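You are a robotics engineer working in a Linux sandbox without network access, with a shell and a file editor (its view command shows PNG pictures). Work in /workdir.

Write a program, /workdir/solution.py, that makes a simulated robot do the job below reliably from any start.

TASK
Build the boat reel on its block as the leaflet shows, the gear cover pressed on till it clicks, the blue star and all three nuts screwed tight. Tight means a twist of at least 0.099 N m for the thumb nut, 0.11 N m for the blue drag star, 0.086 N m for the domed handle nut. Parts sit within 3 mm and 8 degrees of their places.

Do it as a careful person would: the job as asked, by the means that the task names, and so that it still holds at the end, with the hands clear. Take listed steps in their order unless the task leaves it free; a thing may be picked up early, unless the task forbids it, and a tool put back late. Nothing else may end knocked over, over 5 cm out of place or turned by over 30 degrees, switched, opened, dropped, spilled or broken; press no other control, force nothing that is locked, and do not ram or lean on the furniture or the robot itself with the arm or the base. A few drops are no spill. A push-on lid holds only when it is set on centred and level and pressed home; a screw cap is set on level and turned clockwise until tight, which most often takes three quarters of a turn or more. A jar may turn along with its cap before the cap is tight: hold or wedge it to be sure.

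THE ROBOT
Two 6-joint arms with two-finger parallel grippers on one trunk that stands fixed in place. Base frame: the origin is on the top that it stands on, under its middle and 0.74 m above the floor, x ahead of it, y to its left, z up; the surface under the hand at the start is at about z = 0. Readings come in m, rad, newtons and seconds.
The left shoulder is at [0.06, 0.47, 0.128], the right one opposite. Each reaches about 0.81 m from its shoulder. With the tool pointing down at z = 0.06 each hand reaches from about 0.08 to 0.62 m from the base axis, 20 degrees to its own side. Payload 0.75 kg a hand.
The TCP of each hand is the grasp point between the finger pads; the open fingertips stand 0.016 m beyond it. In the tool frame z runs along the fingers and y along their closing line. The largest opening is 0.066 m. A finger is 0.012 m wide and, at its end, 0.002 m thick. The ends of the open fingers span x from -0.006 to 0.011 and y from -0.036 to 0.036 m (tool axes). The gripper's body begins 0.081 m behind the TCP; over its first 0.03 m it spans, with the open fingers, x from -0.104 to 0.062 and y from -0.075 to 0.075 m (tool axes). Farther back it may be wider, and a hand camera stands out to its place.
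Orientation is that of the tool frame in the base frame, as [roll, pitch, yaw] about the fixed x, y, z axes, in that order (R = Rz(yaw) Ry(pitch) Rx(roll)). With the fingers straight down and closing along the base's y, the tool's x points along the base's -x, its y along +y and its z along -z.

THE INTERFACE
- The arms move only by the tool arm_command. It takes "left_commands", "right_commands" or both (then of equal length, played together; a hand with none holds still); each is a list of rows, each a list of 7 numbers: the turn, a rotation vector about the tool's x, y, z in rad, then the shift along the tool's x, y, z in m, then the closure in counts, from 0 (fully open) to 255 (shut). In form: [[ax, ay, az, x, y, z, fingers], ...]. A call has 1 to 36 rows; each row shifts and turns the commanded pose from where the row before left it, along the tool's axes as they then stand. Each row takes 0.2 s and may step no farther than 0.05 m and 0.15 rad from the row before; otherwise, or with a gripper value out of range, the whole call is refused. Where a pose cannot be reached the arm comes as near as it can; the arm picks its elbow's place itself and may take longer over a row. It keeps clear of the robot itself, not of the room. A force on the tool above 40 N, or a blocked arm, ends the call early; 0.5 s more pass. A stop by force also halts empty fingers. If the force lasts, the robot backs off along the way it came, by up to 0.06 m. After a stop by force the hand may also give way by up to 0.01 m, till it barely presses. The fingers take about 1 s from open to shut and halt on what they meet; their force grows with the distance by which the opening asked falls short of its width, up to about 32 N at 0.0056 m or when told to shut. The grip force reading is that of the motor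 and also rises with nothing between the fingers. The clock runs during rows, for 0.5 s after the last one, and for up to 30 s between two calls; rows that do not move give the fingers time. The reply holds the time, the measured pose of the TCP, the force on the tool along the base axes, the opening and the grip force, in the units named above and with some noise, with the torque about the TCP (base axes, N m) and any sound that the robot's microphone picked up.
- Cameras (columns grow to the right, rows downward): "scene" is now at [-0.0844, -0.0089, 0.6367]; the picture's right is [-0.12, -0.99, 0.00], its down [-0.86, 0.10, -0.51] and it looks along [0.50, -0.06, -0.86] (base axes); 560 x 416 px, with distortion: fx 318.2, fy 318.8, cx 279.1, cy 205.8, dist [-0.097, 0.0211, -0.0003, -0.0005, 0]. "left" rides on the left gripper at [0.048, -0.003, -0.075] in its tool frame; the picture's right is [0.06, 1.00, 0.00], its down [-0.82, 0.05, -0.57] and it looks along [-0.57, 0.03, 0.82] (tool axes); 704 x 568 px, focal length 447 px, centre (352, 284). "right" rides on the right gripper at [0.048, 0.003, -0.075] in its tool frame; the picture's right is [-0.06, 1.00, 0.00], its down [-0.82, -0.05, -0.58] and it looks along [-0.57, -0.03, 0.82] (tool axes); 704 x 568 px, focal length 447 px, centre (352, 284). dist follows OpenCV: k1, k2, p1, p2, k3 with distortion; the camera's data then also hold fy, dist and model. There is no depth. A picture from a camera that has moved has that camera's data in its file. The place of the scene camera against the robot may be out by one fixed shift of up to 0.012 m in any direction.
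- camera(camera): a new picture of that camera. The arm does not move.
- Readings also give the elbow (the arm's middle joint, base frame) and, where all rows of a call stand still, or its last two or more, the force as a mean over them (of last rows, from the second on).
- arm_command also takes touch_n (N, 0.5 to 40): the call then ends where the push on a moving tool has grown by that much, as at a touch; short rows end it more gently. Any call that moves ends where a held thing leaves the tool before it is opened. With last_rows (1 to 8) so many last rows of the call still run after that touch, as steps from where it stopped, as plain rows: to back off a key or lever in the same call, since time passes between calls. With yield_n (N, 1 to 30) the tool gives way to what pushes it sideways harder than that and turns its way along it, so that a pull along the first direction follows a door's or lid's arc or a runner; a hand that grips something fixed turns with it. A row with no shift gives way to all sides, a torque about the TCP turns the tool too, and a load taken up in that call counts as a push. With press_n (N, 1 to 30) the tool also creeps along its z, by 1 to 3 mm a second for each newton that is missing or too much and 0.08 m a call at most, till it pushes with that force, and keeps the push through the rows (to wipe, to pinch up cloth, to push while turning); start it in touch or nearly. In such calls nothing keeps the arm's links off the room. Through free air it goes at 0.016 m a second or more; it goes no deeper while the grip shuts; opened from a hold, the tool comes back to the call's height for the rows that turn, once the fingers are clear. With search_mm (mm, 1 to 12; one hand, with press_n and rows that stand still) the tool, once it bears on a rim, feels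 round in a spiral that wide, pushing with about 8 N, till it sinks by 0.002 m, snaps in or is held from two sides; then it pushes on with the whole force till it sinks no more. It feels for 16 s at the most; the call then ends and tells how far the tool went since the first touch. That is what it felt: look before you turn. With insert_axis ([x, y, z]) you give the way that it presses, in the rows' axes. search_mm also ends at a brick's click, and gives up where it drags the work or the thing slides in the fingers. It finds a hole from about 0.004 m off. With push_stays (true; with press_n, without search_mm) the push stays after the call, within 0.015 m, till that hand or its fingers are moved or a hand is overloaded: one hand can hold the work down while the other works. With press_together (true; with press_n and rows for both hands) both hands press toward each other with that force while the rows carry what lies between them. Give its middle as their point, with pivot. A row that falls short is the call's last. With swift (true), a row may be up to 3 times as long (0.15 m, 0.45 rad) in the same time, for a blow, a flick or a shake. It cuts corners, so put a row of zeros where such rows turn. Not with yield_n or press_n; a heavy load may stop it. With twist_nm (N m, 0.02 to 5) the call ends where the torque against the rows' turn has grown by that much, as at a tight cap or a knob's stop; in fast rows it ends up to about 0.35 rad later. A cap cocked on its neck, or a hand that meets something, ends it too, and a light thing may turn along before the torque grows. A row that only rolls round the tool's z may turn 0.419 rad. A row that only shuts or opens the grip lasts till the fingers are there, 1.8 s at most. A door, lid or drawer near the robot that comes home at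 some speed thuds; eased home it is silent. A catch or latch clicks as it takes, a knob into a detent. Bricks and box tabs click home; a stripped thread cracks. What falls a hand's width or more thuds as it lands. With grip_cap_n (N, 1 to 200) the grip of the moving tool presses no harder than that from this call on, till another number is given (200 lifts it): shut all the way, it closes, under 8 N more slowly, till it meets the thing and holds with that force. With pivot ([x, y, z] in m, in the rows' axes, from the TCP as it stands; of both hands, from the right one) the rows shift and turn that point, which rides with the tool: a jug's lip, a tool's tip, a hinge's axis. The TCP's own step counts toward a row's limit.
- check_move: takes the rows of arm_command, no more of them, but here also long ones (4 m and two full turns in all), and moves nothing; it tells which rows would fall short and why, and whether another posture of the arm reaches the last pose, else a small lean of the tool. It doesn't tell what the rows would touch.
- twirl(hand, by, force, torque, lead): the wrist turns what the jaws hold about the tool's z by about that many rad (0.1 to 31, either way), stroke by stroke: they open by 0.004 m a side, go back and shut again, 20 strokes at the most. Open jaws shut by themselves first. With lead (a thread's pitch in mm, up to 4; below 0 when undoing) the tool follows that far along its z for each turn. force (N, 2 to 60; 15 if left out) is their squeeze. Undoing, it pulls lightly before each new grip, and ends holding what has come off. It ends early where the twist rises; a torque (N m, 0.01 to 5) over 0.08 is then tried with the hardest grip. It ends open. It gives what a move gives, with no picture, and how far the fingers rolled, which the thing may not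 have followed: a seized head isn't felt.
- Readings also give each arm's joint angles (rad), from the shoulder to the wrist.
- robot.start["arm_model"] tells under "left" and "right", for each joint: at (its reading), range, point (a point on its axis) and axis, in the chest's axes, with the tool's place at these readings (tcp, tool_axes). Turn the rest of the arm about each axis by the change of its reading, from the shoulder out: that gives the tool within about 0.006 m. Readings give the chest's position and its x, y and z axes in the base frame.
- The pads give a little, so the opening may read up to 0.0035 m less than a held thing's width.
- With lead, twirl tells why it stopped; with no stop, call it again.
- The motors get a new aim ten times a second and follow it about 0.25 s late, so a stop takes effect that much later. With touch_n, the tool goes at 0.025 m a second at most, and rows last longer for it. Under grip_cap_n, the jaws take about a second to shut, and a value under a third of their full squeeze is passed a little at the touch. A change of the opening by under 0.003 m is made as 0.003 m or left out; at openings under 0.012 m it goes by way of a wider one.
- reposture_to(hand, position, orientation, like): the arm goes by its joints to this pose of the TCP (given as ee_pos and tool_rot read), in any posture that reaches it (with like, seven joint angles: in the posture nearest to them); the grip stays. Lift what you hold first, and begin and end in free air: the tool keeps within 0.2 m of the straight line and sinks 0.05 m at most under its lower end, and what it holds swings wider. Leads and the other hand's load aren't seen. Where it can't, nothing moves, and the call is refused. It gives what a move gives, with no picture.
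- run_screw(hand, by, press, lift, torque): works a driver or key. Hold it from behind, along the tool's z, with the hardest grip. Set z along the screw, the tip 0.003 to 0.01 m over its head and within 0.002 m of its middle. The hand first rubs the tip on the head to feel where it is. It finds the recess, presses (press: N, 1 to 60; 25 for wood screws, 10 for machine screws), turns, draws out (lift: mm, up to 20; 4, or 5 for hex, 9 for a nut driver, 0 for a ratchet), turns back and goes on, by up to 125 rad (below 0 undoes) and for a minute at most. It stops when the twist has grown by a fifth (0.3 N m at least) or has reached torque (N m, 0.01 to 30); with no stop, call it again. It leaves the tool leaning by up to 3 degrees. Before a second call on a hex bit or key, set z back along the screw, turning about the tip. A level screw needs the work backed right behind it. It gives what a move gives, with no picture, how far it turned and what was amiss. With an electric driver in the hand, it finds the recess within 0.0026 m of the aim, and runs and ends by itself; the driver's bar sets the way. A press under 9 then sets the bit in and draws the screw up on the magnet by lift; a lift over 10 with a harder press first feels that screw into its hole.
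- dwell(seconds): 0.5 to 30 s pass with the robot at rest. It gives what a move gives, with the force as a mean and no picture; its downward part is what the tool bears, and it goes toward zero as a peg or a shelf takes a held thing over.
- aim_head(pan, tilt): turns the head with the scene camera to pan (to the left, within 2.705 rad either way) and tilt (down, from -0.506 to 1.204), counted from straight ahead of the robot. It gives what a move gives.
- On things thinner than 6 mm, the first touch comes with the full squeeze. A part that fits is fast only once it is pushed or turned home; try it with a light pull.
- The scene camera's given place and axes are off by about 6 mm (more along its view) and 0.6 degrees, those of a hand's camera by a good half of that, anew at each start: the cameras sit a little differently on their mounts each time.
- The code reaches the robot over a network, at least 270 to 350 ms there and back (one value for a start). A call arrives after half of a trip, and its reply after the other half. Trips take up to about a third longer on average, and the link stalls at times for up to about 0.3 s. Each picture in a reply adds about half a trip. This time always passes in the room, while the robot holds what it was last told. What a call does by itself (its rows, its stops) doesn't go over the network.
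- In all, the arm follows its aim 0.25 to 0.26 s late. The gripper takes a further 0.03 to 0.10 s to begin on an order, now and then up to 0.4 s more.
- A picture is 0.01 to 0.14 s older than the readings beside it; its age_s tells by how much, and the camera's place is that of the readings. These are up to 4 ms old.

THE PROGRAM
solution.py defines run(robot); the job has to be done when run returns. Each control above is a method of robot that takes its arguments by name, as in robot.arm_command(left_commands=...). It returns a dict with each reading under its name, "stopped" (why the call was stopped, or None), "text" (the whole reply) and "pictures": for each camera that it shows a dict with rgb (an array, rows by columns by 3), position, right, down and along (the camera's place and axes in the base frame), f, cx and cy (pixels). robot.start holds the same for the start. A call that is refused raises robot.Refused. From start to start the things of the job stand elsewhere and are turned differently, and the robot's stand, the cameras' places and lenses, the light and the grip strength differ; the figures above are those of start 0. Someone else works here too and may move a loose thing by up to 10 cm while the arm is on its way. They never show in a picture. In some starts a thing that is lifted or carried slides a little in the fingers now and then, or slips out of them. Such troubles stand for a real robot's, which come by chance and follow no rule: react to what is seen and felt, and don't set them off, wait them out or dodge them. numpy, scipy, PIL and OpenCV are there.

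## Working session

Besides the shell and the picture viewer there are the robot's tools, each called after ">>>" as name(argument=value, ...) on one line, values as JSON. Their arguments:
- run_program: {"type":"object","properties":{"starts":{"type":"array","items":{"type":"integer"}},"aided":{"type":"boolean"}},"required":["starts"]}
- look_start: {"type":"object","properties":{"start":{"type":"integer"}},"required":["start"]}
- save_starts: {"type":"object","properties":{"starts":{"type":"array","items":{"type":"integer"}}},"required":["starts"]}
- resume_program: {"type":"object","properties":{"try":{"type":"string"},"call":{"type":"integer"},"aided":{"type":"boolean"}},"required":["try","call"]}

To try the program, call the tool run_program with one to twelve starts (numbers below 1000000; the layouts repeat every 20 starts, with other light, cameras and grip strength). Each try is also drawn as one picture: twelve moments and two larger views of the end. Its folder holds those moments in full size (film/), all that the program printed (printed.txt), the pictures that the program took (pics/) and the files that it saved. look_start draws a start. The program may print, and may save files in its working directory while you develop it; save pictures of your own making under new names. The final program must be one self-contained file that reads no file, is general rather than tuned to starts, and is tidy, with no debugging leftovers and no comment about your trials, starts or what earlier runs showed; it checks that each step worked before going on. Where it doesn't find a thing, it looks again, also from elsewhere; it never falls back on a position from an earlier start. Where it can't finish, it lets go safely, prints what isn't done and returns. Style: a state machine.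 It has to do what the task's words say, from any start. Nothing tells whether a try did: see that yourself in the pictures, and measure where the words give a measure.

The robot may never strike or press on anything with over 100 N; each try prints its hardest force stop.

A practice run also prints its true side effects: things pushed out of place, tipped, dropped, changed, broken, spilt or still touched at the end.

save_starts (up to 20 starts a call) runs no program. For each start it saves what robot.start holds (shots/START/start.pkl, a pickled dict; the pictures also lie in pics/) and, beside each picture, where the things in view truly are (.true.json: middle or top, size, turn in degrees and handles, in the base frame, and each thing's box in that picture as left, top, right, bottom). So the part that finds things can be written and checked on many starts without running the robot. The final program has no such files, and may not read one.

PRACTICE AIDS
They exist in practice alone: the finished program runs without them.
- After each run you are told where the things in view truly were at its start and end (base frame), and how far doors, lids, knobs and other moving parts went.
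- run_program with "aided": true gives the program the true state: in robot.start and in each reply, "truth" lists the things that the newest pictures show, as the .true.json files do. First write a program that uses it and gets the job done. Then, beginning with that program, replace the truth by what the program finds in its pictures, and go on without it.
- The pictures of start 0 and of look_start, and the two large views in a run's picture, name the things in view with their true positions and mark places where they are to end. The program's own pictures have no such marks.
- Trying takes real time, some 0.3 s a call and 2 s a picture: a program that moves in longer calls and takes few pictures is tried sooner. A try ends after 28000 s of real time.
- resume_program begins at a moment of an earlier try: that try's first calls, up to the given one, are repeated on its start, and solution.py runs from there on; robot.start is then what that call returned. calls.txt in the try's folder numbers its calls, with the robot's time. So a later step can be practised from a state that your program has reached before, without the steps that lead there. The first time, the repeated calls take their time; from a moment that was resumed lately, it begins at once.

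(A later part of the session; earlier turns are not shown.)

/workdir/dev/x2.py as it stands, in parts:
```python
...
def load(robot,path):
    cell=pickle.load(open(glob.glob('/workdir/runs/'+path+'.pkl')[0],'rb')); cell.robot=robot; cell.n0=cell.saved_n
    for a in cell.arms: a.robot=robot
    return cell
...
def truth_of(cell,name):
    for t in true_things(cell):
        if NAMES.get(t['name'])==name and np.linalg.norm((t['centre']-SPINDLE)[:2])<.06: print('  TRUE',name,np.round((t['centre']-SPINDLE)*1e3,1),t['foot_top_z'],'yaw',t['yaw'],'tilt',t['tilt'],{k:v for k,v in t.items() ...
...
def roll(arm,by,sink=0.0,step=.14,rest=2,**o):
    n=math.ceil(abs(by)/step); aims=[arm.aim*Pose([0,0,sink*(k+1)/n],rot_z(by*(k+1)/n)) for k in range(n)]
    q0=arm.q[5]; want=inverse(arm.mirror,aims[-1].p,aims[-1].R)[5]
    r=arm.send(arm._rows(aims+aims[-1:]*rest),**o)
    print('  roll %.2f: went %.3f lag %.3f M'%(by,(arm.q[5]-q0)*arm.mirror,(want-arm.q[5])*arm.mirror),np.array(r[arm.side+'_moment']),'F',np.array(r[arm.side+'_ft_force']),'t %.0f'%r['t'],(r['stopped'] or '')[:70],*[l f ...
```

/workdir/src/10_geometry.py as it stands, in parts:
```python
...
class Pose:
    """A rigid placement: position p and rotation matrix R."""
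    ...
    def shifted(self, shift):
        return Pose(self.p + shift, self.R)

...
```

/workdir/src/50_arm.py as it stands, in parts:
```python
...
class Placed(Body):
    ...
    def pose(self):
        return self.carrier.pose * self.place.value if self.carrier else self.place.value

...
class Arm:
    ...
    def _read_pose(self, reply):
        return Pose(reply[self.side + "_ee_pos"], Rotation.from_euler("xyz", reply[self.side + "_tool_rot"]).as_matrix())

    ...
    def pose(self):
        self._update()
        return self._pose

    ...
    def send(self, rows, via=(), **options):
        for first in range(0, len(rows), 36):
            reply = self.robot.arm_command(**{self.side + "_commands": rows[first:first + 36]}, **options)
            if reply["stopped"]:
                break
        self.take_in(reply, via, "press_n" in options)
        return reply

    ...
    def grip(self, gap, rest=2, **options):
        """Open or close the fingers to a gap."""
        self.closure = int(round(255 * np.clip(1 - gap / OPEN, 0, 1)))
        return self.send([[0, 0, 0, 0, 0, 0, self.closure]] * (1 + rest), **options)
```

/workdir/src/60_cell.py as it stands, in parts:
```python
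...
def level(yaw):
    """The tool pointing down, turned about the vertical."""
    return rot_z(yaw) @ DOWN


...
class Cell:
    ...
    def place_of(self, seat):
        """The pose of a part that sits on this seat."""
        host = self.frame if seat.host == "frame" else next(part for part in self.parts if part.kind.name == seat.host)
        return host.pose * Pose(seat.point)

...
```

```bash
cd /workdir; cat $(ls -d runs/* | tail -1)/log.txt
```

```text
  down to 8.0: t=309 gap 14.8 f 33.4 F [ 3.8 -9.9  2.3]  part [ 0.47 -0.77  9.65] tilt 0.1 yaw 0.2
  down to 5.0: t=311 gap 14.9 f 32.9 F [ 2.  -5.5  3. ]  part [ 0.04 -0.15  6.99] tilt 0.1 yaw 0.2
  look 1 job: arm [-0.16  0.09 -0.19] part [ 0.05 -0.    0.    0.01  0.16 -0.02] sup 0.89/46 
  roll 3.82: went 3.807 lag 0.011 M [0.27 0.17 0.04] F [ 0.7 -4.9  1.6] t 319 
  look 2 job: arm [ 0.09 -0.12 -0.28] part [ 0.09 -0.12 -0.94 -0.12 -0.25 -0.01] sup 0.92/47 
  turned: t=319 gap 14.9 f 33.0 F [ 0.7 -4.9  1.6]  part [-0.1  -0.17  5.86] tilt 0.2 yaw 0.2
  tcp [-0.74  0.15 27.08] q [ 1.26  0.42  1.34 -0.02  1.4  -2.49]
  TRUE thumb nut [ 22.  23. 105.] [0.098, 0.113] yaw -173.0 tilt 0 
  roll -4.70: went -4.685 lag -0.004 M [ 0.11  0.   -0.03] F [-1.2  2.1 -0.4] t 330 
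  roll 4.70: went 4.695 lag 0.003 M [0.28 0.12 0.07] F [ 3.  -9.   1.6] t 339 
  look 3 job: arm [-0.15 -0.31 -0.17] part [ 0.25 -0.19 -0.48 -0.53 -0.76 -0.  ] sup 0.88/47 
  turned: t=339 gap 14.8 f 32.8 F [ 3.  -9.   1.6]  part [ 0.15 -0.36  5.38] tilt 1.0 yaw 0.2
  tcp [-0.07 -0.29 27.  ] q [ 1.26  0.42  1.35 -0.02  1.39 -2.5 ]
  TRUE thumb nut [ 22.  23. 105.] [0.097, 0.112] yaw -81.0 tilt 0 
  roll -4.70: went -4.692 lag -0.006 M [ 0.15 -0.02  0.02] F [ 0.6 -3.4  0.5] t 351 
  roll 4.70: went 4.693 lag 0.003 M [0.29 0.13 0.06] F [  2.6 -10.6   2.8] t 360 
  look 4 job: arm [-0.22 -0.22 -0.11] part [ 0.05 -0.16 -0.38 -0.16  0.46 -0.02] sup 0.91/47 
  turned: t=360 gap 14.8 f 32.6 F [  2.6 -10.6   2.8]  part [ 0.19 -0.52  4.99] tilt 0.9 yaw 0.2
  tcp [ 0.09 -0.4  26.72] q [ 1.26  0.42  1.35 -0.02  1.39 -2.5 ]
  TRUE thumb nut [ 22.  23. 104.] [0.096, 0.111] yaw 13.0 tilt 0 
  roll -4.70: went -4.693 lag -0.005 M [0.3  0.04 0.02] F [ 1.6 -6.1  2.3] t 371 
  roll 4.70: went 4.692 lag 0.000 M [0.29 0.17 0.09] F [ 3.2 -9.9  1.2] t 381 
  look 5 job: arm [-0.06 -0.21 -0.07] part [-0.06  0.14 -0.9   0.1   0.05 -0.  ] sup 0.91/44 
  turned: t=381 gap 13.8 f 33.3 F [ 3.2 -9.9  1.2]  part [ 0.12 -0.38  4.09] tilt 0.8 yaw 0.2
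  tcp [ 0.22 -0.5  26.65] q [ 1.26  0.42  1.35 -0.02  1.39 -2.5 ]
  TRUE thumb nut [ 22.  23. 103.] [0.096, 0.111] yaw 118.0 tilt 0 
  roll -4.70: went -4.686 lag -0.013 M [ 0.24  0.03 -0.04] F [ 1.6 -6.   1.7] t 392 
  roll 4.69: went 4.676 lag 0.008 M [-0.32  0.07  0.08] F [0.1 2.1 0.1] t 402 
  look 6 job: arm [-0.01 -0.04 -0.25] part [ 0.05  0.09 -0.76  0.03 -0.59  0.01] sup 0.89/45 
  turned: t=402 gap 13.8 f 33.1 F [0.1 2.1 0.1]  part [ 0.17 -0.29  3.33] tilt 1.1 yaw 0.2
  tcp [ 0.53 -0.68 26.57] q [ 1.26  0.42  1.35 -0.02  1.39 -2.48]
  TRUE thumb nut [ 22.  23. 102.] [0.095, 0.11] yaw -149.0 tilt 0 
  roll -4.70: went -4.688 lag -0.005 M [ 0.04 -0.02 -0.04] F [ 1.4 -4.2 -0.2] t 412 
  roll 4.70: went 4.693 lag -0.000 M [0.31 0.18 0.04] F [ 3.6 -9.5  2.3] t 422 
  look 7 job: arm [-0.06 -0.05  0.02] part [-0.03  0.05 -0.63  0.75  0.88  0.03] sup 0.89/45 
  turned: t=422 gap 13.8 f 32.9 F [ 3.6 -9.5  2.3]  part [ 0.13 -0.24  2.7 ] tilt 0.0 yaw 0.3
  tcp [ 0.14 -0.37 26.39] q [ 1.26  0.42  1.35 -0.02  1.39 -2.49]
  TRUE thumb nut [ 22.  23. 102.] [0.094, 0.109] yaw -60.0 tilt 0 
  roll -4.70: went -4.687 lag -0.012 M [-0.05 -0.03 -0.02] F [ 0.1 -3.2 -0.3] t 433 
  roll 4.70: went 4.691 lag 0.003 M [0.25 0.06 0.06] F [ 2.2 -6.9  0.9] t 442 
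  look 8 job: arm [ 0.24  0.   -0.16] part [ 0.04 -0.16 -0.5  -0.42 -0.13  0.01] sup 0.86/43 
  turned: t=442 gap 13.8 f 32.6 F [ 2.2 -6.9  0.9]  part [ 0.16 -0.4   2.2 ] tilt 0.4 yaw 0.3
  tcp [-0.25 -0.17 26.67] q [ 1.26  0.42  1.35 -0.02  1.39 -2.49]
  TRUE thumb nut [ 22.  23. 101.] [0.093, 0.108] yaw 30.0 tilt 0 
  roll -4.70: went -4.686 lag -0.011 M [ 0.16  0.05 -0.07] F [ 0.8 -3.8  0.7] t 453 
  roll 4.70: went 4.693 lag 0.001 M [0.27 0.09 0.04] F [ 1.2 -7.1  0.9] t 462 
  look 9 job: arm [ 0.08 -0.08 -0.03] part [-0.07  0.04 -0.7   0.46  0.61 -0.01] sup 0.85/45 
  turned: t=462 gap 13.8 f 32.9 F [ 1.2 -7.1  0.9]  part [ 0.09 -0.36  1.5 ] tilt 0.5 yaw 0.3
  tcp [-0.09 -0.29 26.64] q [ 1.26  0.42  1.35 -0.02  1.39 -2.49]
  TRUE thumb nut [ 22.  23. 100.] [0.093, 0.108] yaw 120.0 tilt 0 
  roll -4.70: went -4.688 lag -0.012 M [-0.01 -0.04 -0.03] F [ 0.9 -2.9 -0.6] t 473 
  roll 4.70: went 1.662 lag 3.031 M [-0.36  0.07 -0.13] F [-1.2  4.4 -0.4] t 478 stopped in row 13 (left hand): the torque grew by the amount asked; th
    |stopped in row 13 (left hand): the torque grew by the amount asked; the commanded pose is now the measured one
  look 10 job: arm [-0.06  0.23  0.15] part [-0.18  0.34 -0.95 -0.26 -0.46 -0.03] sup 0.88/45 
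  turned: t=478 gap 13.8 f 32.3 F [-1.2  4.4 -0.4] stopped in row 13 (left hand): the torque grew by the amount part [-0.09 -0.01  0.55] tilt 0.2 yaw 0.2
  tcp [-0.42  0.13 27.24] q [ 1.26  0.42  1.35 -0.02  1.39  0.54]
  TRUE thumb nut [ 22.  23. 100.] [0.092, 0.107] yaw 24.0 tilt 0 
== checkpoint tight call 197 /workdir/runs/021_start11
```

```bash
cd /workdir; cat > dev/job.py <<'E'
def job(robot):
    cell=load(robot,f'021_start11/tight'); h=cell.h; arm,part,seat=h.arm,h.part,h.seat; FOCUS[0]=part
    place=lambda: cell.place_of(seat)*h.spin
    for k in range(16):
        roll(arm,.03 if k<10 else .1,rest=6); truth_of(cell,'thumb nut')
    arm.grip(.03,0); arm.go(arm.pose.shifted(UP*.04)); arm.go(arm.pose.shifted(-UP*.01))
    for k in range(4):
        z=arm.pose.p[2]; roll(arm,2.5*(-1)**(k+1),.002); print((arm.pose.p[2]-z)*1e3)
E
```

```text
(no output)
```

>>> resume_program(try="021_start11", call=197, aided=true)

```text
start 11: the program ran to its end; ended at 548 s after 39 calls; force stops 0; side effects: none; picture: runs/022_start11/film.png
truly, at the start (base frame, m): spool with yellow line middle [0.133, 0.336, 0.02], turned 53.0 degrees; side plate middle [0.24, 0.178, 0.053], turned -90.0 degrees; steel pinion middle [0.271, -0.048, 0.021], turned -103.0 degrees; brass main gear middle [0.33, 0.17, 0.019], turned -90.0 degrees; black drag disc middle [0.325, 0.085, 0.023], turned -90.0 degrees; steel drag disc middle [0.325, 0.0, 0.023], turned -90.0 degrees; brass spacer sleeve middle [0.053, -0.142, 0.008], turned -76.0 degrees; crank handle middle [0.32, -0.15, 0.034], turned -90.0 degrees; thumb nut middle [0.171, 0.264, 0.022], turned -13.0 degrees; thumb nut middle [0.236, 0.264, 0.022], turned 97.0 degrees; black gear cover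 middle [0.166, -0.342, 0.011], turned 174.0 degrees; blue drag star middle [0.14, -0.196, 0.026], turned -90.0 degrees; domed handle nut middle [0.193, -0.111, 0.021], turned -99.0 degrees; boat reel frame middle [0.18, -0.008, 0.061], turned -90.0 degrees; boat reel board middle [0.24, 0.0, 0.013], turned -90.0 degrees; boat reel leaflet middle [0.527, 0.044, 0.133], turned -89.0 degrees
truly, at the end (base frame, m): spool with yellow line middle [0.18, -0.001, 0.063], turned -151.0 degrees; side plate middle [0.181, -0.013, 0.117], turned -90.0 degrees; steel pinion middle [0.271, -0.048, 0.021], turned -102.0 degrees; brass main gear middle [0.33, 0.17, 0.019], turned -90.0 degrees; black drag disc middle [0.325, 0.085, 0.023], turned -90.0 degrees; steel drag disc middle [0.325, 0.0, 0.023], turned -90.0 degrees; brass spacer sleeve middle [0.053, -0.142, 0.008], turned -76.0 degrees; crank handle middle [0.32, -0.15, 0.034], turned -90.0 degrees; thumb nut middle [0.202, 0.022, 0.1], turned 13.0 degrees; thumb nut middle [0.236, 0.264, 0.022], turned 97.0 degrees; black gear cover middle [0.166, -0.342, 0.011], turned 174.0 degrees; blue drag star middle [0.14, -0.197, 0.026], turned -90.0 degrees; domed handle nut middle [0.193, -0.111, 0.021], turned -99.0 degrees; boat reel frame middle [0.18, -0.008, 0.061], turned -90.0 degrees; boat reel board middle [0.24, 0.0, 0.013], turned -90.0 degrees; boat reel leaflet middle [0.527, 0.044, 0.133], turned -89.0 degrees
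```

```bash
cd /workdir; cat $(ls -d runs/* | tail -1)/log.txt; tail -3 runs/021_start11/calls.txt
```

```text
  roll 0.03: went -0.005 lag 0.035 M [-0.29  0.    0.13] F [-1.3  2.9  0.5] t 482 
  TRUE thumb nut [ 22.  23. 100.] [0.092, 0.107] yaw 24.0 tilt 0 
  roll 0.03: went 0.027 lag 0.037 M [-0.26  0.05  0.19] F [-1.   2.3  0.8] t 484 
  TRUE thumb nut [ 22.  23. 100.] [0.092, 0.107] yaw 23.0 tilt 0 
  roll 0.03: went 0.026 lag 0.041 M [-0.24  0.03  0.17] F [-1.4  2.6 -0.2] t 487 
  TRUE thumb nut [ 22.  23. 100.] [0.092, 0.107] yaw 23.0 tilt 0 
  roll 0.03: went 0.028 lag 0.043 M [-0.25  0.05  0.18] F [-1.   2.8 -0.1] t 490 
  TRUE thumb nut [ 22.  23. 100.] [0.092, 0.107] yaw 22.0 tilt 0 
  roll 0.03: went 0.033 lag 0.040 M [-0.27  0.02  0.23] F [-1.2  2.9 -0.8] t 493 
  TRUE thumb nut [ 22.  23. 100.] [0.092, 0.107] yaw 21.0 tilt 0 
  roll 0.03: went 0.025 lag 0.046 M [0.34 0.11 0.21] F [  2.  -10.1   5.1] t 495 
  TRUE thumb nut [ 22.  23. 100.] [0.092, 0.107] yaw 20.0 tilt 0 
  roll 0.03: went 0.031 lag 0.044 M [-0.16  0.01  0.27] F [-0.5  2.7  0.3] t 498 
  TRUE thumb nut [ 22.  23. 100.] [0.092, 0.107] yaw 18.0 tilt 0 
  roll 0.03: went 0.030 lag 0.044 M [-0.19  0.02  0.28] F [-1.6  2.   0.2] t 501 
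  TRUE thumb nut [ 22.  23. 100.] [0.092, 0.107] yaw 17.0 tilt 0 
  roll 0.03: went 0.029 lag 0.045 M [0.32 0.11 0.27] F [ 0.4 -3.3  3.1] t 503 
  TRUE thumb nut [ 22.  23. 100.] [0.092, 0.107] yaw 16.0 tilt 0 
  roll 0.03: went 0.030 lag 0.045 M [-0.23  0.05  0.24] F [-0.7  1.8  0.4] t 506 
  TRUE thumb nut [ 22.  23. 100.] [0.092, 0.107] yaw 16.0 tilt 0 
  roll 0.10: went 0.099 lag 0.047 M [0.32 0.1  0.25] F [ 0.5 -3.6  3.1] t 509 
  TRUE thumb nut [ 22.  23. 100.] [0.092, 0.107] yaw 15.0 tilt 0 
  roll 0.10: went 0.104 lag 0.042 M [0.33 0.1  0.21] F [ 0.8 -4.   2.3] t 512 
  TRUE thumb nut [ 22.  23. 100.] [0.092, 0.107] yaw 14.0 tilt 0 
  roll 0.10: went 0.114 lag 0.029 M [0.28 0.2  0.06] F [ 0.4 -0.7  3.7] t 514 
  TRUE thumb nut [ 22.  23. 100.] [0.092, 0.107] yaw 14.0 tilt 0 
  roll 0.10: went 0.107 lag 0.022 M [0.42 0.14 0.04] F [ 1.3 -3.2  4.9] t 517 
  TRUE thumb nut [ 22.  23. 100.] [0.092, 0.107] yaw 14.0 tilt 0 
  roll 0.10: went 0.092 lag 0.030 M [0.32 0.12 0.1 ] F [-1.5  3.6  2.8] t 520 
  TRUE thumb nut [ 22.  23. 100.] [0.092, 0.107] yaw 14.0 tilt 0 
  roll 0.10: went 0.093 lag 0.036 M [-0.09 -0.02  0.13] F [-4.8 10.9  0.5] t 522 
  TRUE thumb nut [ 22.  22. 100.] [0.092, 0.107] yaw 13.0 tilt 0 
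  roll -2.50: went -2.497 lag 0.012 M [-0.33 -0.03 -0.04] F [-1.7  5.  -2.6] t 534 
-0.32314377364031643
  roll 2.50: went 2.487 lag 0.025 M [-0.2   0.07  0.02] F [-0.7  1.  -0.9] t 539 
-2.979411558099887
  roll -2.50: went -2.490 lag 0.015 M [-0.14  0.07 -0.02] F [-0.8  0.7  0.1] t 544 
-0.42302005083230676
  roll 2.50: went 2.492 lag 0.023 M [0.11 0.12 0.02] F [ 1.6 -7.6  1.6] t 548 
-3.4846898738862264
195 478.3 s arm_command
196 478.6 s camera
197 479.4 s camera
```

```bash
cd /workdir; cat > dev/job.py <<'E'
def job(robot):
    cell=load(robot,f'021_start11/tight'); h=cell.h; arm,part,seat=h.arm,h.part,h.seat; FOCUS[0]=part
    arm.grip(.03,0); arm.go(arm.pose.shifted(UP*.06)); arm.go(arm.pose.shifted(-UP*.01))
    for row in ([0,0,0,0,0,.00004],[0,0,.05,0,0,.00004],[0,0,-.05,0,0,.00008],[0,0,.0004,0,0,0],[0,0,.00004,0,0,0]):
        for k in range(3):
            z=arm.pose.p[2]; q=arm.q[5]; arm.send([row+[arm.closure]]*36 if k!=1 or abs(row[2])<.01 else [[0,0,-row[2]]+row[3:]+[arm.closure]]*36); print(row,'%.2f %.4f'%((arm.pose.p[2]-z)*1e3,arm.q[5]-q))
E
```

```text
(no output)
```

>>> resume_program(try="021_start11", call=197)

```text
start 11: the program ran to its end; ended at 606 s after 18 calls; force stops 0; side effects: none; picture: runs/023_start11/film.png
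truly, at the start (base frame, m): spool with yellow line middle [0.133, 0.336, 0.02], turned 53.0 degrees; side plate middle [0.24, 0.178, 0.053], turned -90.0 degrees; steel pinion middle [0.271, -0.048, 0.021], turned -103.0 degrees; brass main gear middle [0.33, 0.17, 0.019], turned -90.0 degrees; black drag disc middle [0.325, 0.085, 0.023], turned -90.0 degrees; steel drag disc middle [0.325, 0.0, 0.023], turned -90.0 degrees; brass spacer sleeve middle [0.053, -0.142, 0.008], turned -76.0 degrees; crank handle middle [0.32, -0.15, 0.034], turned -90.0 degrees; thumb nut middle [0.171, 0.264, 0.022], turned -13.0 degrees; thumb nut middle [0.236, 0.264, 0.022], turned 97.0 degrees; black gear cover middle [0.166, -0.342, 0.011], turned 174.0 degrees; blue drag star middle [0.14, -0.196, 0.026], turned -90.0 degrees; domed handle nut middle [0.193, -0.111, 0.021], turned -99.0 degrees; boat reel frame middle [0.18, -0.008, 0.061], turned -90.0 degrees; boat reel board middle [0.24, 0.0, 0.013], turned -90.0 degrees; boat reel leaflet middle [0.527, 0.044, 0.133], turned -89.0 degrees
truly, at the end (base frame, m): spool with yellow line middle [0.18, 0.0, 0.063], turned -150.0 degrees; side plate middle [0.181, -0.013, 0.117], turned -90.0 degrees; steel pinion middle [0.271, -0.048, 0.021], turned -102.0 degrees; brass main gear middle [0.33, 0.17, 0.019], turned -90.0 degrees; black drag disc middle [0.325, 0.085, 0.023], turned -90.0 degrees; brass spacer sleeve middle [0.053, -0.142, 0.008], turned -76.0 degrees; crank handle middle [0.32, -0.15, 0.034], turned -90.0 degrees; thumb nut middle [0.202, 0.023, 0.1], turned 24.0 degrees; thumb nut middle [0.236, 0.264, 0.022], turned 97.0 degrees; black gear cover middle [0.166, -0.342, 0.011], turned 174.0 degrees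; blue drag star middle [0.14, -0.197, 0.026], turned -90.0 degrees; domed handle nut middle [0.193, -0.111, 0.021], turned -99.0 degrees; boat reel frame middle [0.18, -0.008, 0.061], turned -90.0 degrees; boat reel board middle [0.24, 0.0, 0.013], turned -90.0 degrees; boat reel leaflet middle [0.527, 0.044, 0.133], turned -89.0 degrees
```

```bash
cd /workdir; cat $(ls -d runs/* | tail -1)/log.txt
```

```text
[0, 0, 0, 0, 0, 4e-05] -0.17 0.0012
[0, 0, 0, 0, 0, 4e-05] 0.11 0.0001
[0, 0, 0, 0, 0, 4e-05] -0.19 -0.0006
[0, 0, 0.05, 0, 0, 4e-05] -1.73 -1.7937
[0, 0, 0.05, 0, 0, 4e-05] 0.76 1.7900
[0, 0, 0.05, 0, 0, 4e-05] 0.51 -1.7880
[0, 0, -0.05, 0, 0, 8e-05] -2.49 1.7921
[0, 0, -0.05, 0, 0, 8e-05] -0.50 -1.7932
[0, 0, -0.05, 0, 0, 8e-05] -4.60 1.7885
[0, 0, 0.0004, 0, 0, 0] -0.70 -0.0046
[0, 0, 0.0004, 0, 0, 0] 0.09 -0.0059
[0, 0, 0.0004, 0, 0, 0] -0.11 -0.0099
[0, 0, 4e-05, 0, 0, 0] 0.19 -0.0002
[0, 0, 4e-05, 0, 0, 0] 0.11 -0.0020
[0, 0, 4e-05, 0, 0, 0] 0.00 0.0000
```

```bash
cd /workdir; cat > dev/job.py <<'E'
def job(robot):
    cell=load(robot,f'021_start11/tight'); h=cell.h; arm,part,seat=h.arm,h.part,h.seat; FOCUS[0]=part
    arm.grip(.03,0); arm.go(arm.pose.shifted(UP*.04)); print(arm.reply['text'])
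    arm.send([[0,0,.01,0,0,-.001,arm.closure]]*10)
    for row in ([0,0,.0014,0,0,-.00014],[0,0,.00014,0,0,-.00006],[0,0,.00006,0,0,-.00004],[0,0,.0006,0,0,-.00016]):
        z=arm._read_pose(arm.reply); q=arm.q[5]
        for k in range(4): arm.send([row+[arm.closure]]*36)
        print(row,'%.4f %.6f'%((z.inv()*arm._read_pose(arm.reply)).p[2]*1e3/144,(arm.q[5]-q)/144))
E
```

```text
(no output)
```

>>> resume_program(try="021_start11", call=197)

```text
start 11: the program ran to its end; ended at 614 s after 19 calls; force stops 0; side effects: none; picture: runs/024_start11/film.png
truly, at the start (base frame, m): spool with yellow line middle [0.133, 0.336, 0.02], turned 53.0 degrees; side plate middle [0.24, 0.178, 0.053], turned -90.0 degrees; steel pinion middle [0.271, -0.048, 0.021], turned -103.0 degrees; brass main gear middle [0.33, 0.17, 0.019], turned -90.0 degrees; black drag disc middle [0.325, 0.085, 0.023], turned -90.0 degrees; steel drag disc middle [0.325, 0.0, 0.023], turned -90.0 degrees; brass spacer sleeve middle [0.053, -0.142, 0.008], turned -76.0 degrees; crank handle middle [0.32, -0.15, 0.034], turned -90.0 degrees; thumb nut middle [0.171, 0.264, 0.022], turned -13.0 degrees; thumb nut middle [0.236, 0.264, 0.022], turned 97.0 degrees; black gear cover middle [0.166, -0.342, 0.011], turned 174.0 degrees; blue drag star middle [0.14, -0.196, 0.026], turned -90.0 degrees; domed handle nut middle [0.193, -0.111, 0.021], turned -99.0 degrees; boat reel frame middle [0.18, -0.008, 0.061], turned -90.0 degrees; boat reel board middle [0.24, 0.0, 0.013], turned -90.0 degrees; boat reel leaflet middle [0.527, 0.044, 0.133], turned -89.0 degrees
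truly, at the end (base frame, m): spool with yellow line middle [0.18, 0.0, 0.063], turned -150.0 degrees; side plate middle [0.181, -0.013, 0.117], turned -90.0 degrees; steel pinion middle [0.271, -0.048, 0.021], turned -102.0 degrees; brass main gear middle [0.33, 0.17, 0.019], turned -90.0 degrees; black drag disc middle [0.325, 0.085, 0.023], turned -90.0 degrees; steel drag disc middle [0.325, 0.0, 0.023], turned -90.0 degrees; brass spacer sleeve middle [0.053, -0.142, 0.008], turned -76.0 degrees; crank handle middle [0.32, -0.15, 0.034], turned -90.0 degrees; thumb nut middle [0.202, 0.023, 0.1], turned 24.0 degrees; thumb nut middle [0.236, 0.264, 0.022], turned 97.0 degrees; black gear cover middle [0.166, -0.342, 0.011], turned 174.0 degrees; blue drag star middle [0.14, -0.197, 0.026], turned -90.0 degrees; domed handle nut middle [0.193, -0.111, 0.021], turned -99.0 degrees; boat reel frame middle [0.18, -0.008, 0.061], turned -90.0 degrees; boat reel board middle [0.24, 0.0, 0.013], turned -90.0 degrees; boat reel leaflet middle [0.527, 0.044, 0.133], turned -89.0 degrees
```

```bash
cd /workdir; cat $(ls -d runs/* | tail -1)/log.txt
```

```text
t: 483.2
left_ee_pos: [0.2047, 0.0231, 0.1639]
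left_tool_rot: [3.128, 0.005, 2.447]
left_ft_force: [-0.2, -0.3, -6.4]
left_moment: [-0.34, -0.09, -0.02]
left_finger_gap: 0.0298
left_finger_force: 0.1
left_joint angles: [1.264, 0.398, 0.0, 1.234, -0.014, 1.515, 0.569]
left_elbow: [0.112, 0.3069, 0.382]
right_ee_pos: [0.3083, -0.4712, 0.2422]
right_tool_rot: [3.082, -0.042, 3.129]
right_ft_force: [0.4, 0.5, 0.0]
right_moment: [0.05, 0.03, -0.05]
right_finger_gap: 0.066
right_finger_force: 0.0
right_joint angles: [-0.052, -0.337, 0.0, 1.873, 0.058, 1.651, -0.037]
right_elbow: [0.0171, -0.4681, 0.4309]
left joints allow a turn about the tool's z of: [3.491, -2.443]
chest position: [-0.0001, 0.0, 0.1279]
chest axes: [[1.0, 0.0, 0.0], [0.0, 1.0, 0.0], [0.0, 0.0, 1.0]]
head pan, tilt: [0.0, 1.098]
[0, 0, 0.0014, 0, 0, -0.00014] -0.1534 -0.001367
[0, 0, 0.00014, 0, 0, -6e-05] -0.1042 -0.000210
[0, 0, 6e-05, 0, 0, -4e-05] -0.0194 0.000003
[0, 0, 0.0006, 0, 0, -0.00016] -0.2119 -0.000487
```

```bash
cd /workdir; cat > dev/job.py <<'E'
def job(robot):
    cell=load(robot,f'021_start11/tight'); h=cell.h; arm,part,seat=h.arm,h.part,h.seat; FOCUS[0]=part
    arm.grip(.03,0); arm.go(arm.pose.shifted(UP*.03)); arm.go(Pose([0,.2,.13],level(-1)))
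    for row in ([0,0,.001,0,0,-.0003],[0,0,.00144,0,0,-.00034],[0,0,.00056,0,0,-.00026],[0,0,.00004,0,0,-.00004],[0,0,.00006,0,0,-.00006]):
        out=[]
        for k in range(5):
            arm.send([row+[arm.closure]]*30+[[0,0,.05,0,0,-.008,arm.closure],[0]*6+[arm.closure],[0,0,-.05,0,0,.008,arm.closure],[-30*x for x in row]+[arm.closure]]+[[0]*6+[arm.closure]]*2)
            out.append([*arm._read_pose(arm.reply).p*1e3,arm.q[5]*1e3])
        print(np.array(row)*1e3); print(np.array(out).T)
E
```

```text
(no output)
```

>>> resume_program(try="021_start11", call=197)

```text
start 11: the program ran to its end; ended at 687 s after 28 calls; force stops 0; side effects: none; picture: runs/025_start11/film.png
truly, at the start (base frame, m): spool with yellow line middle [0.133, 0.336, 0.02], turned 53.0 degrees; side plate middle [0.24, 0.178, 0.053], turned -90.0 degrees; steel pinion middle [0.271, -0.048, 0.021], turned -103.0 degrees; brass main gear middle [0.33, 0.17, 0.019], turned -90.0 degrees; black drag disc middle [0.325, 0.085, 0.023], turned -90.0 degrees; steel drag disc middle [0.325, 0.0, 0.023], turned -90.0 degrees; brass spacer sleeve middle [0.053, -0.142, 0.008], turned -76.0 degrees; crank handle middle [0.32, -0.15, 0.034], turned -90.0 degrees; thumb nut middle [0.171, 0.264, 0.022], turned -13.0 degrees; thumb nut middle [0.236, 0.264, 0.022], turned 97.0 degrees; black gear cover middle [0.166, -0.342, 0.011], turned 174.0 degrees; blue drag star middle [0.14, -0.196, 0.026], turned -90.0 degrees; domed handle nut middle [0.193, -0.111, 0.021], turned -99.0 degrees; boat reel frame middle [0.18, -0.008, 0.061], turned -90.0 degrees; boat reel board middle [0.24, 0.0, 0.013], turned -90.0 degrees; boat reel leaflet middle [0.527,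 0.044, 0.133], turned -89.0 degrees
truly, at the end (base frame, m): spool with yellow line middle [0.18, 0.0, 0.063], turned -150.0 degrees; side plate middle [0.181, -0.013, 0.117], turned -90.0 degrees; steel pinion middle [0.271, -0.048, 0.021], turned -102.0 degrees; brass main gear middle [0.33, 0.17, 0.019], turned -90.0 degrees; black drag disc middle [0.325, 0.085, 0.023], turned -90.0 degrees; steel drag disc middle [0.325, 0.0, 0.023], turned -90.0 degrees; brass spacer sleeve middle [0.053, -0.142, 0.008], turned -76.0 degrees; crank handle middle [0.32, -0.15, 0.034], turned -90.0 degrees; thumb nut middle [0.202, 0.023, 0.1], turned 24.0 degrees; thumb nut middle [0.236, 0.264, 0.022], turned 97.0 degrees; black gear cover middle [0.166, -0.342, 0.011], turned 174.0 degrees; blue drag star middle [0.14, -0.197, 0.026], turned -90.0 degrees; domed handle nut middle [0.193, -0.111, 0.021], turned -99.0 degrees; boat reel board middle [0.24, 0.0, 0.013], turned -90.0 degrees; boat reel frame middle [0.18, -0.008, 0.061], turned -90.0 degrees; boat reel leaflet middle [0.527, 0.044, 0.133], turned -89.0 degrees
```

```bash
cd /workdir; cat $(ls -d runs/* | tail -1)/log.txt
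```

```text
[ 0.   0.   1.   0.   0.  -0.3]
[[239.9  239.5  240.   239.9  239.5 ]
 [201.8  201.6  202.1  202.1  201.8 ]
 [139.9  141.3  140.6  140.8  140.5 ]
 [ 33.67  22.99  31.87  32.11  26.7 ]]
[ 0.    0.    1.44  0.    0.   -0.34]
[[240.   239.9  240.   239.9  239.7 ]
 [202.2  202.2  202.   201.8  201.9 ]
 [140.4  138.5  138.   135.9  134.4 ]
 [ 33.74  31.96  31.06  31.59  37.08]]
[ 0.    0.    0.56  0.    0.   -0.26]
[[240.2  240.2  240.   240.1  240.  ]
 [202.   202.1  201.7  201.4  202.1 ]
 [136.3  136.1  138.2  140.1  140.7 ]
 [ 37.59  39.45  32.54  36.02  37.95]]
[ 0.    0.    0.04  0.    0.   -0.04]
[[240.4  240.3  240.3  240.4  240.1 ]
 [201.5  201.7  201.5  201.7  201.4 ]
 [139.3  137.1  136.9  134.6  134.  ]
 [ 44.03  41.01  42.26  49.85  44.1 ]]
[ 0.    0.    0.06  0.    0.   -0.06]
[[240.3  240.   240.   240.5  240.2 ]
 [201.7  201.8  202.   201.   201.4 ]
 [135.   135.5  137.5  138.4  138.8 ]
 [ 47.01  48.48  54.17  53.77  51.77]]
```

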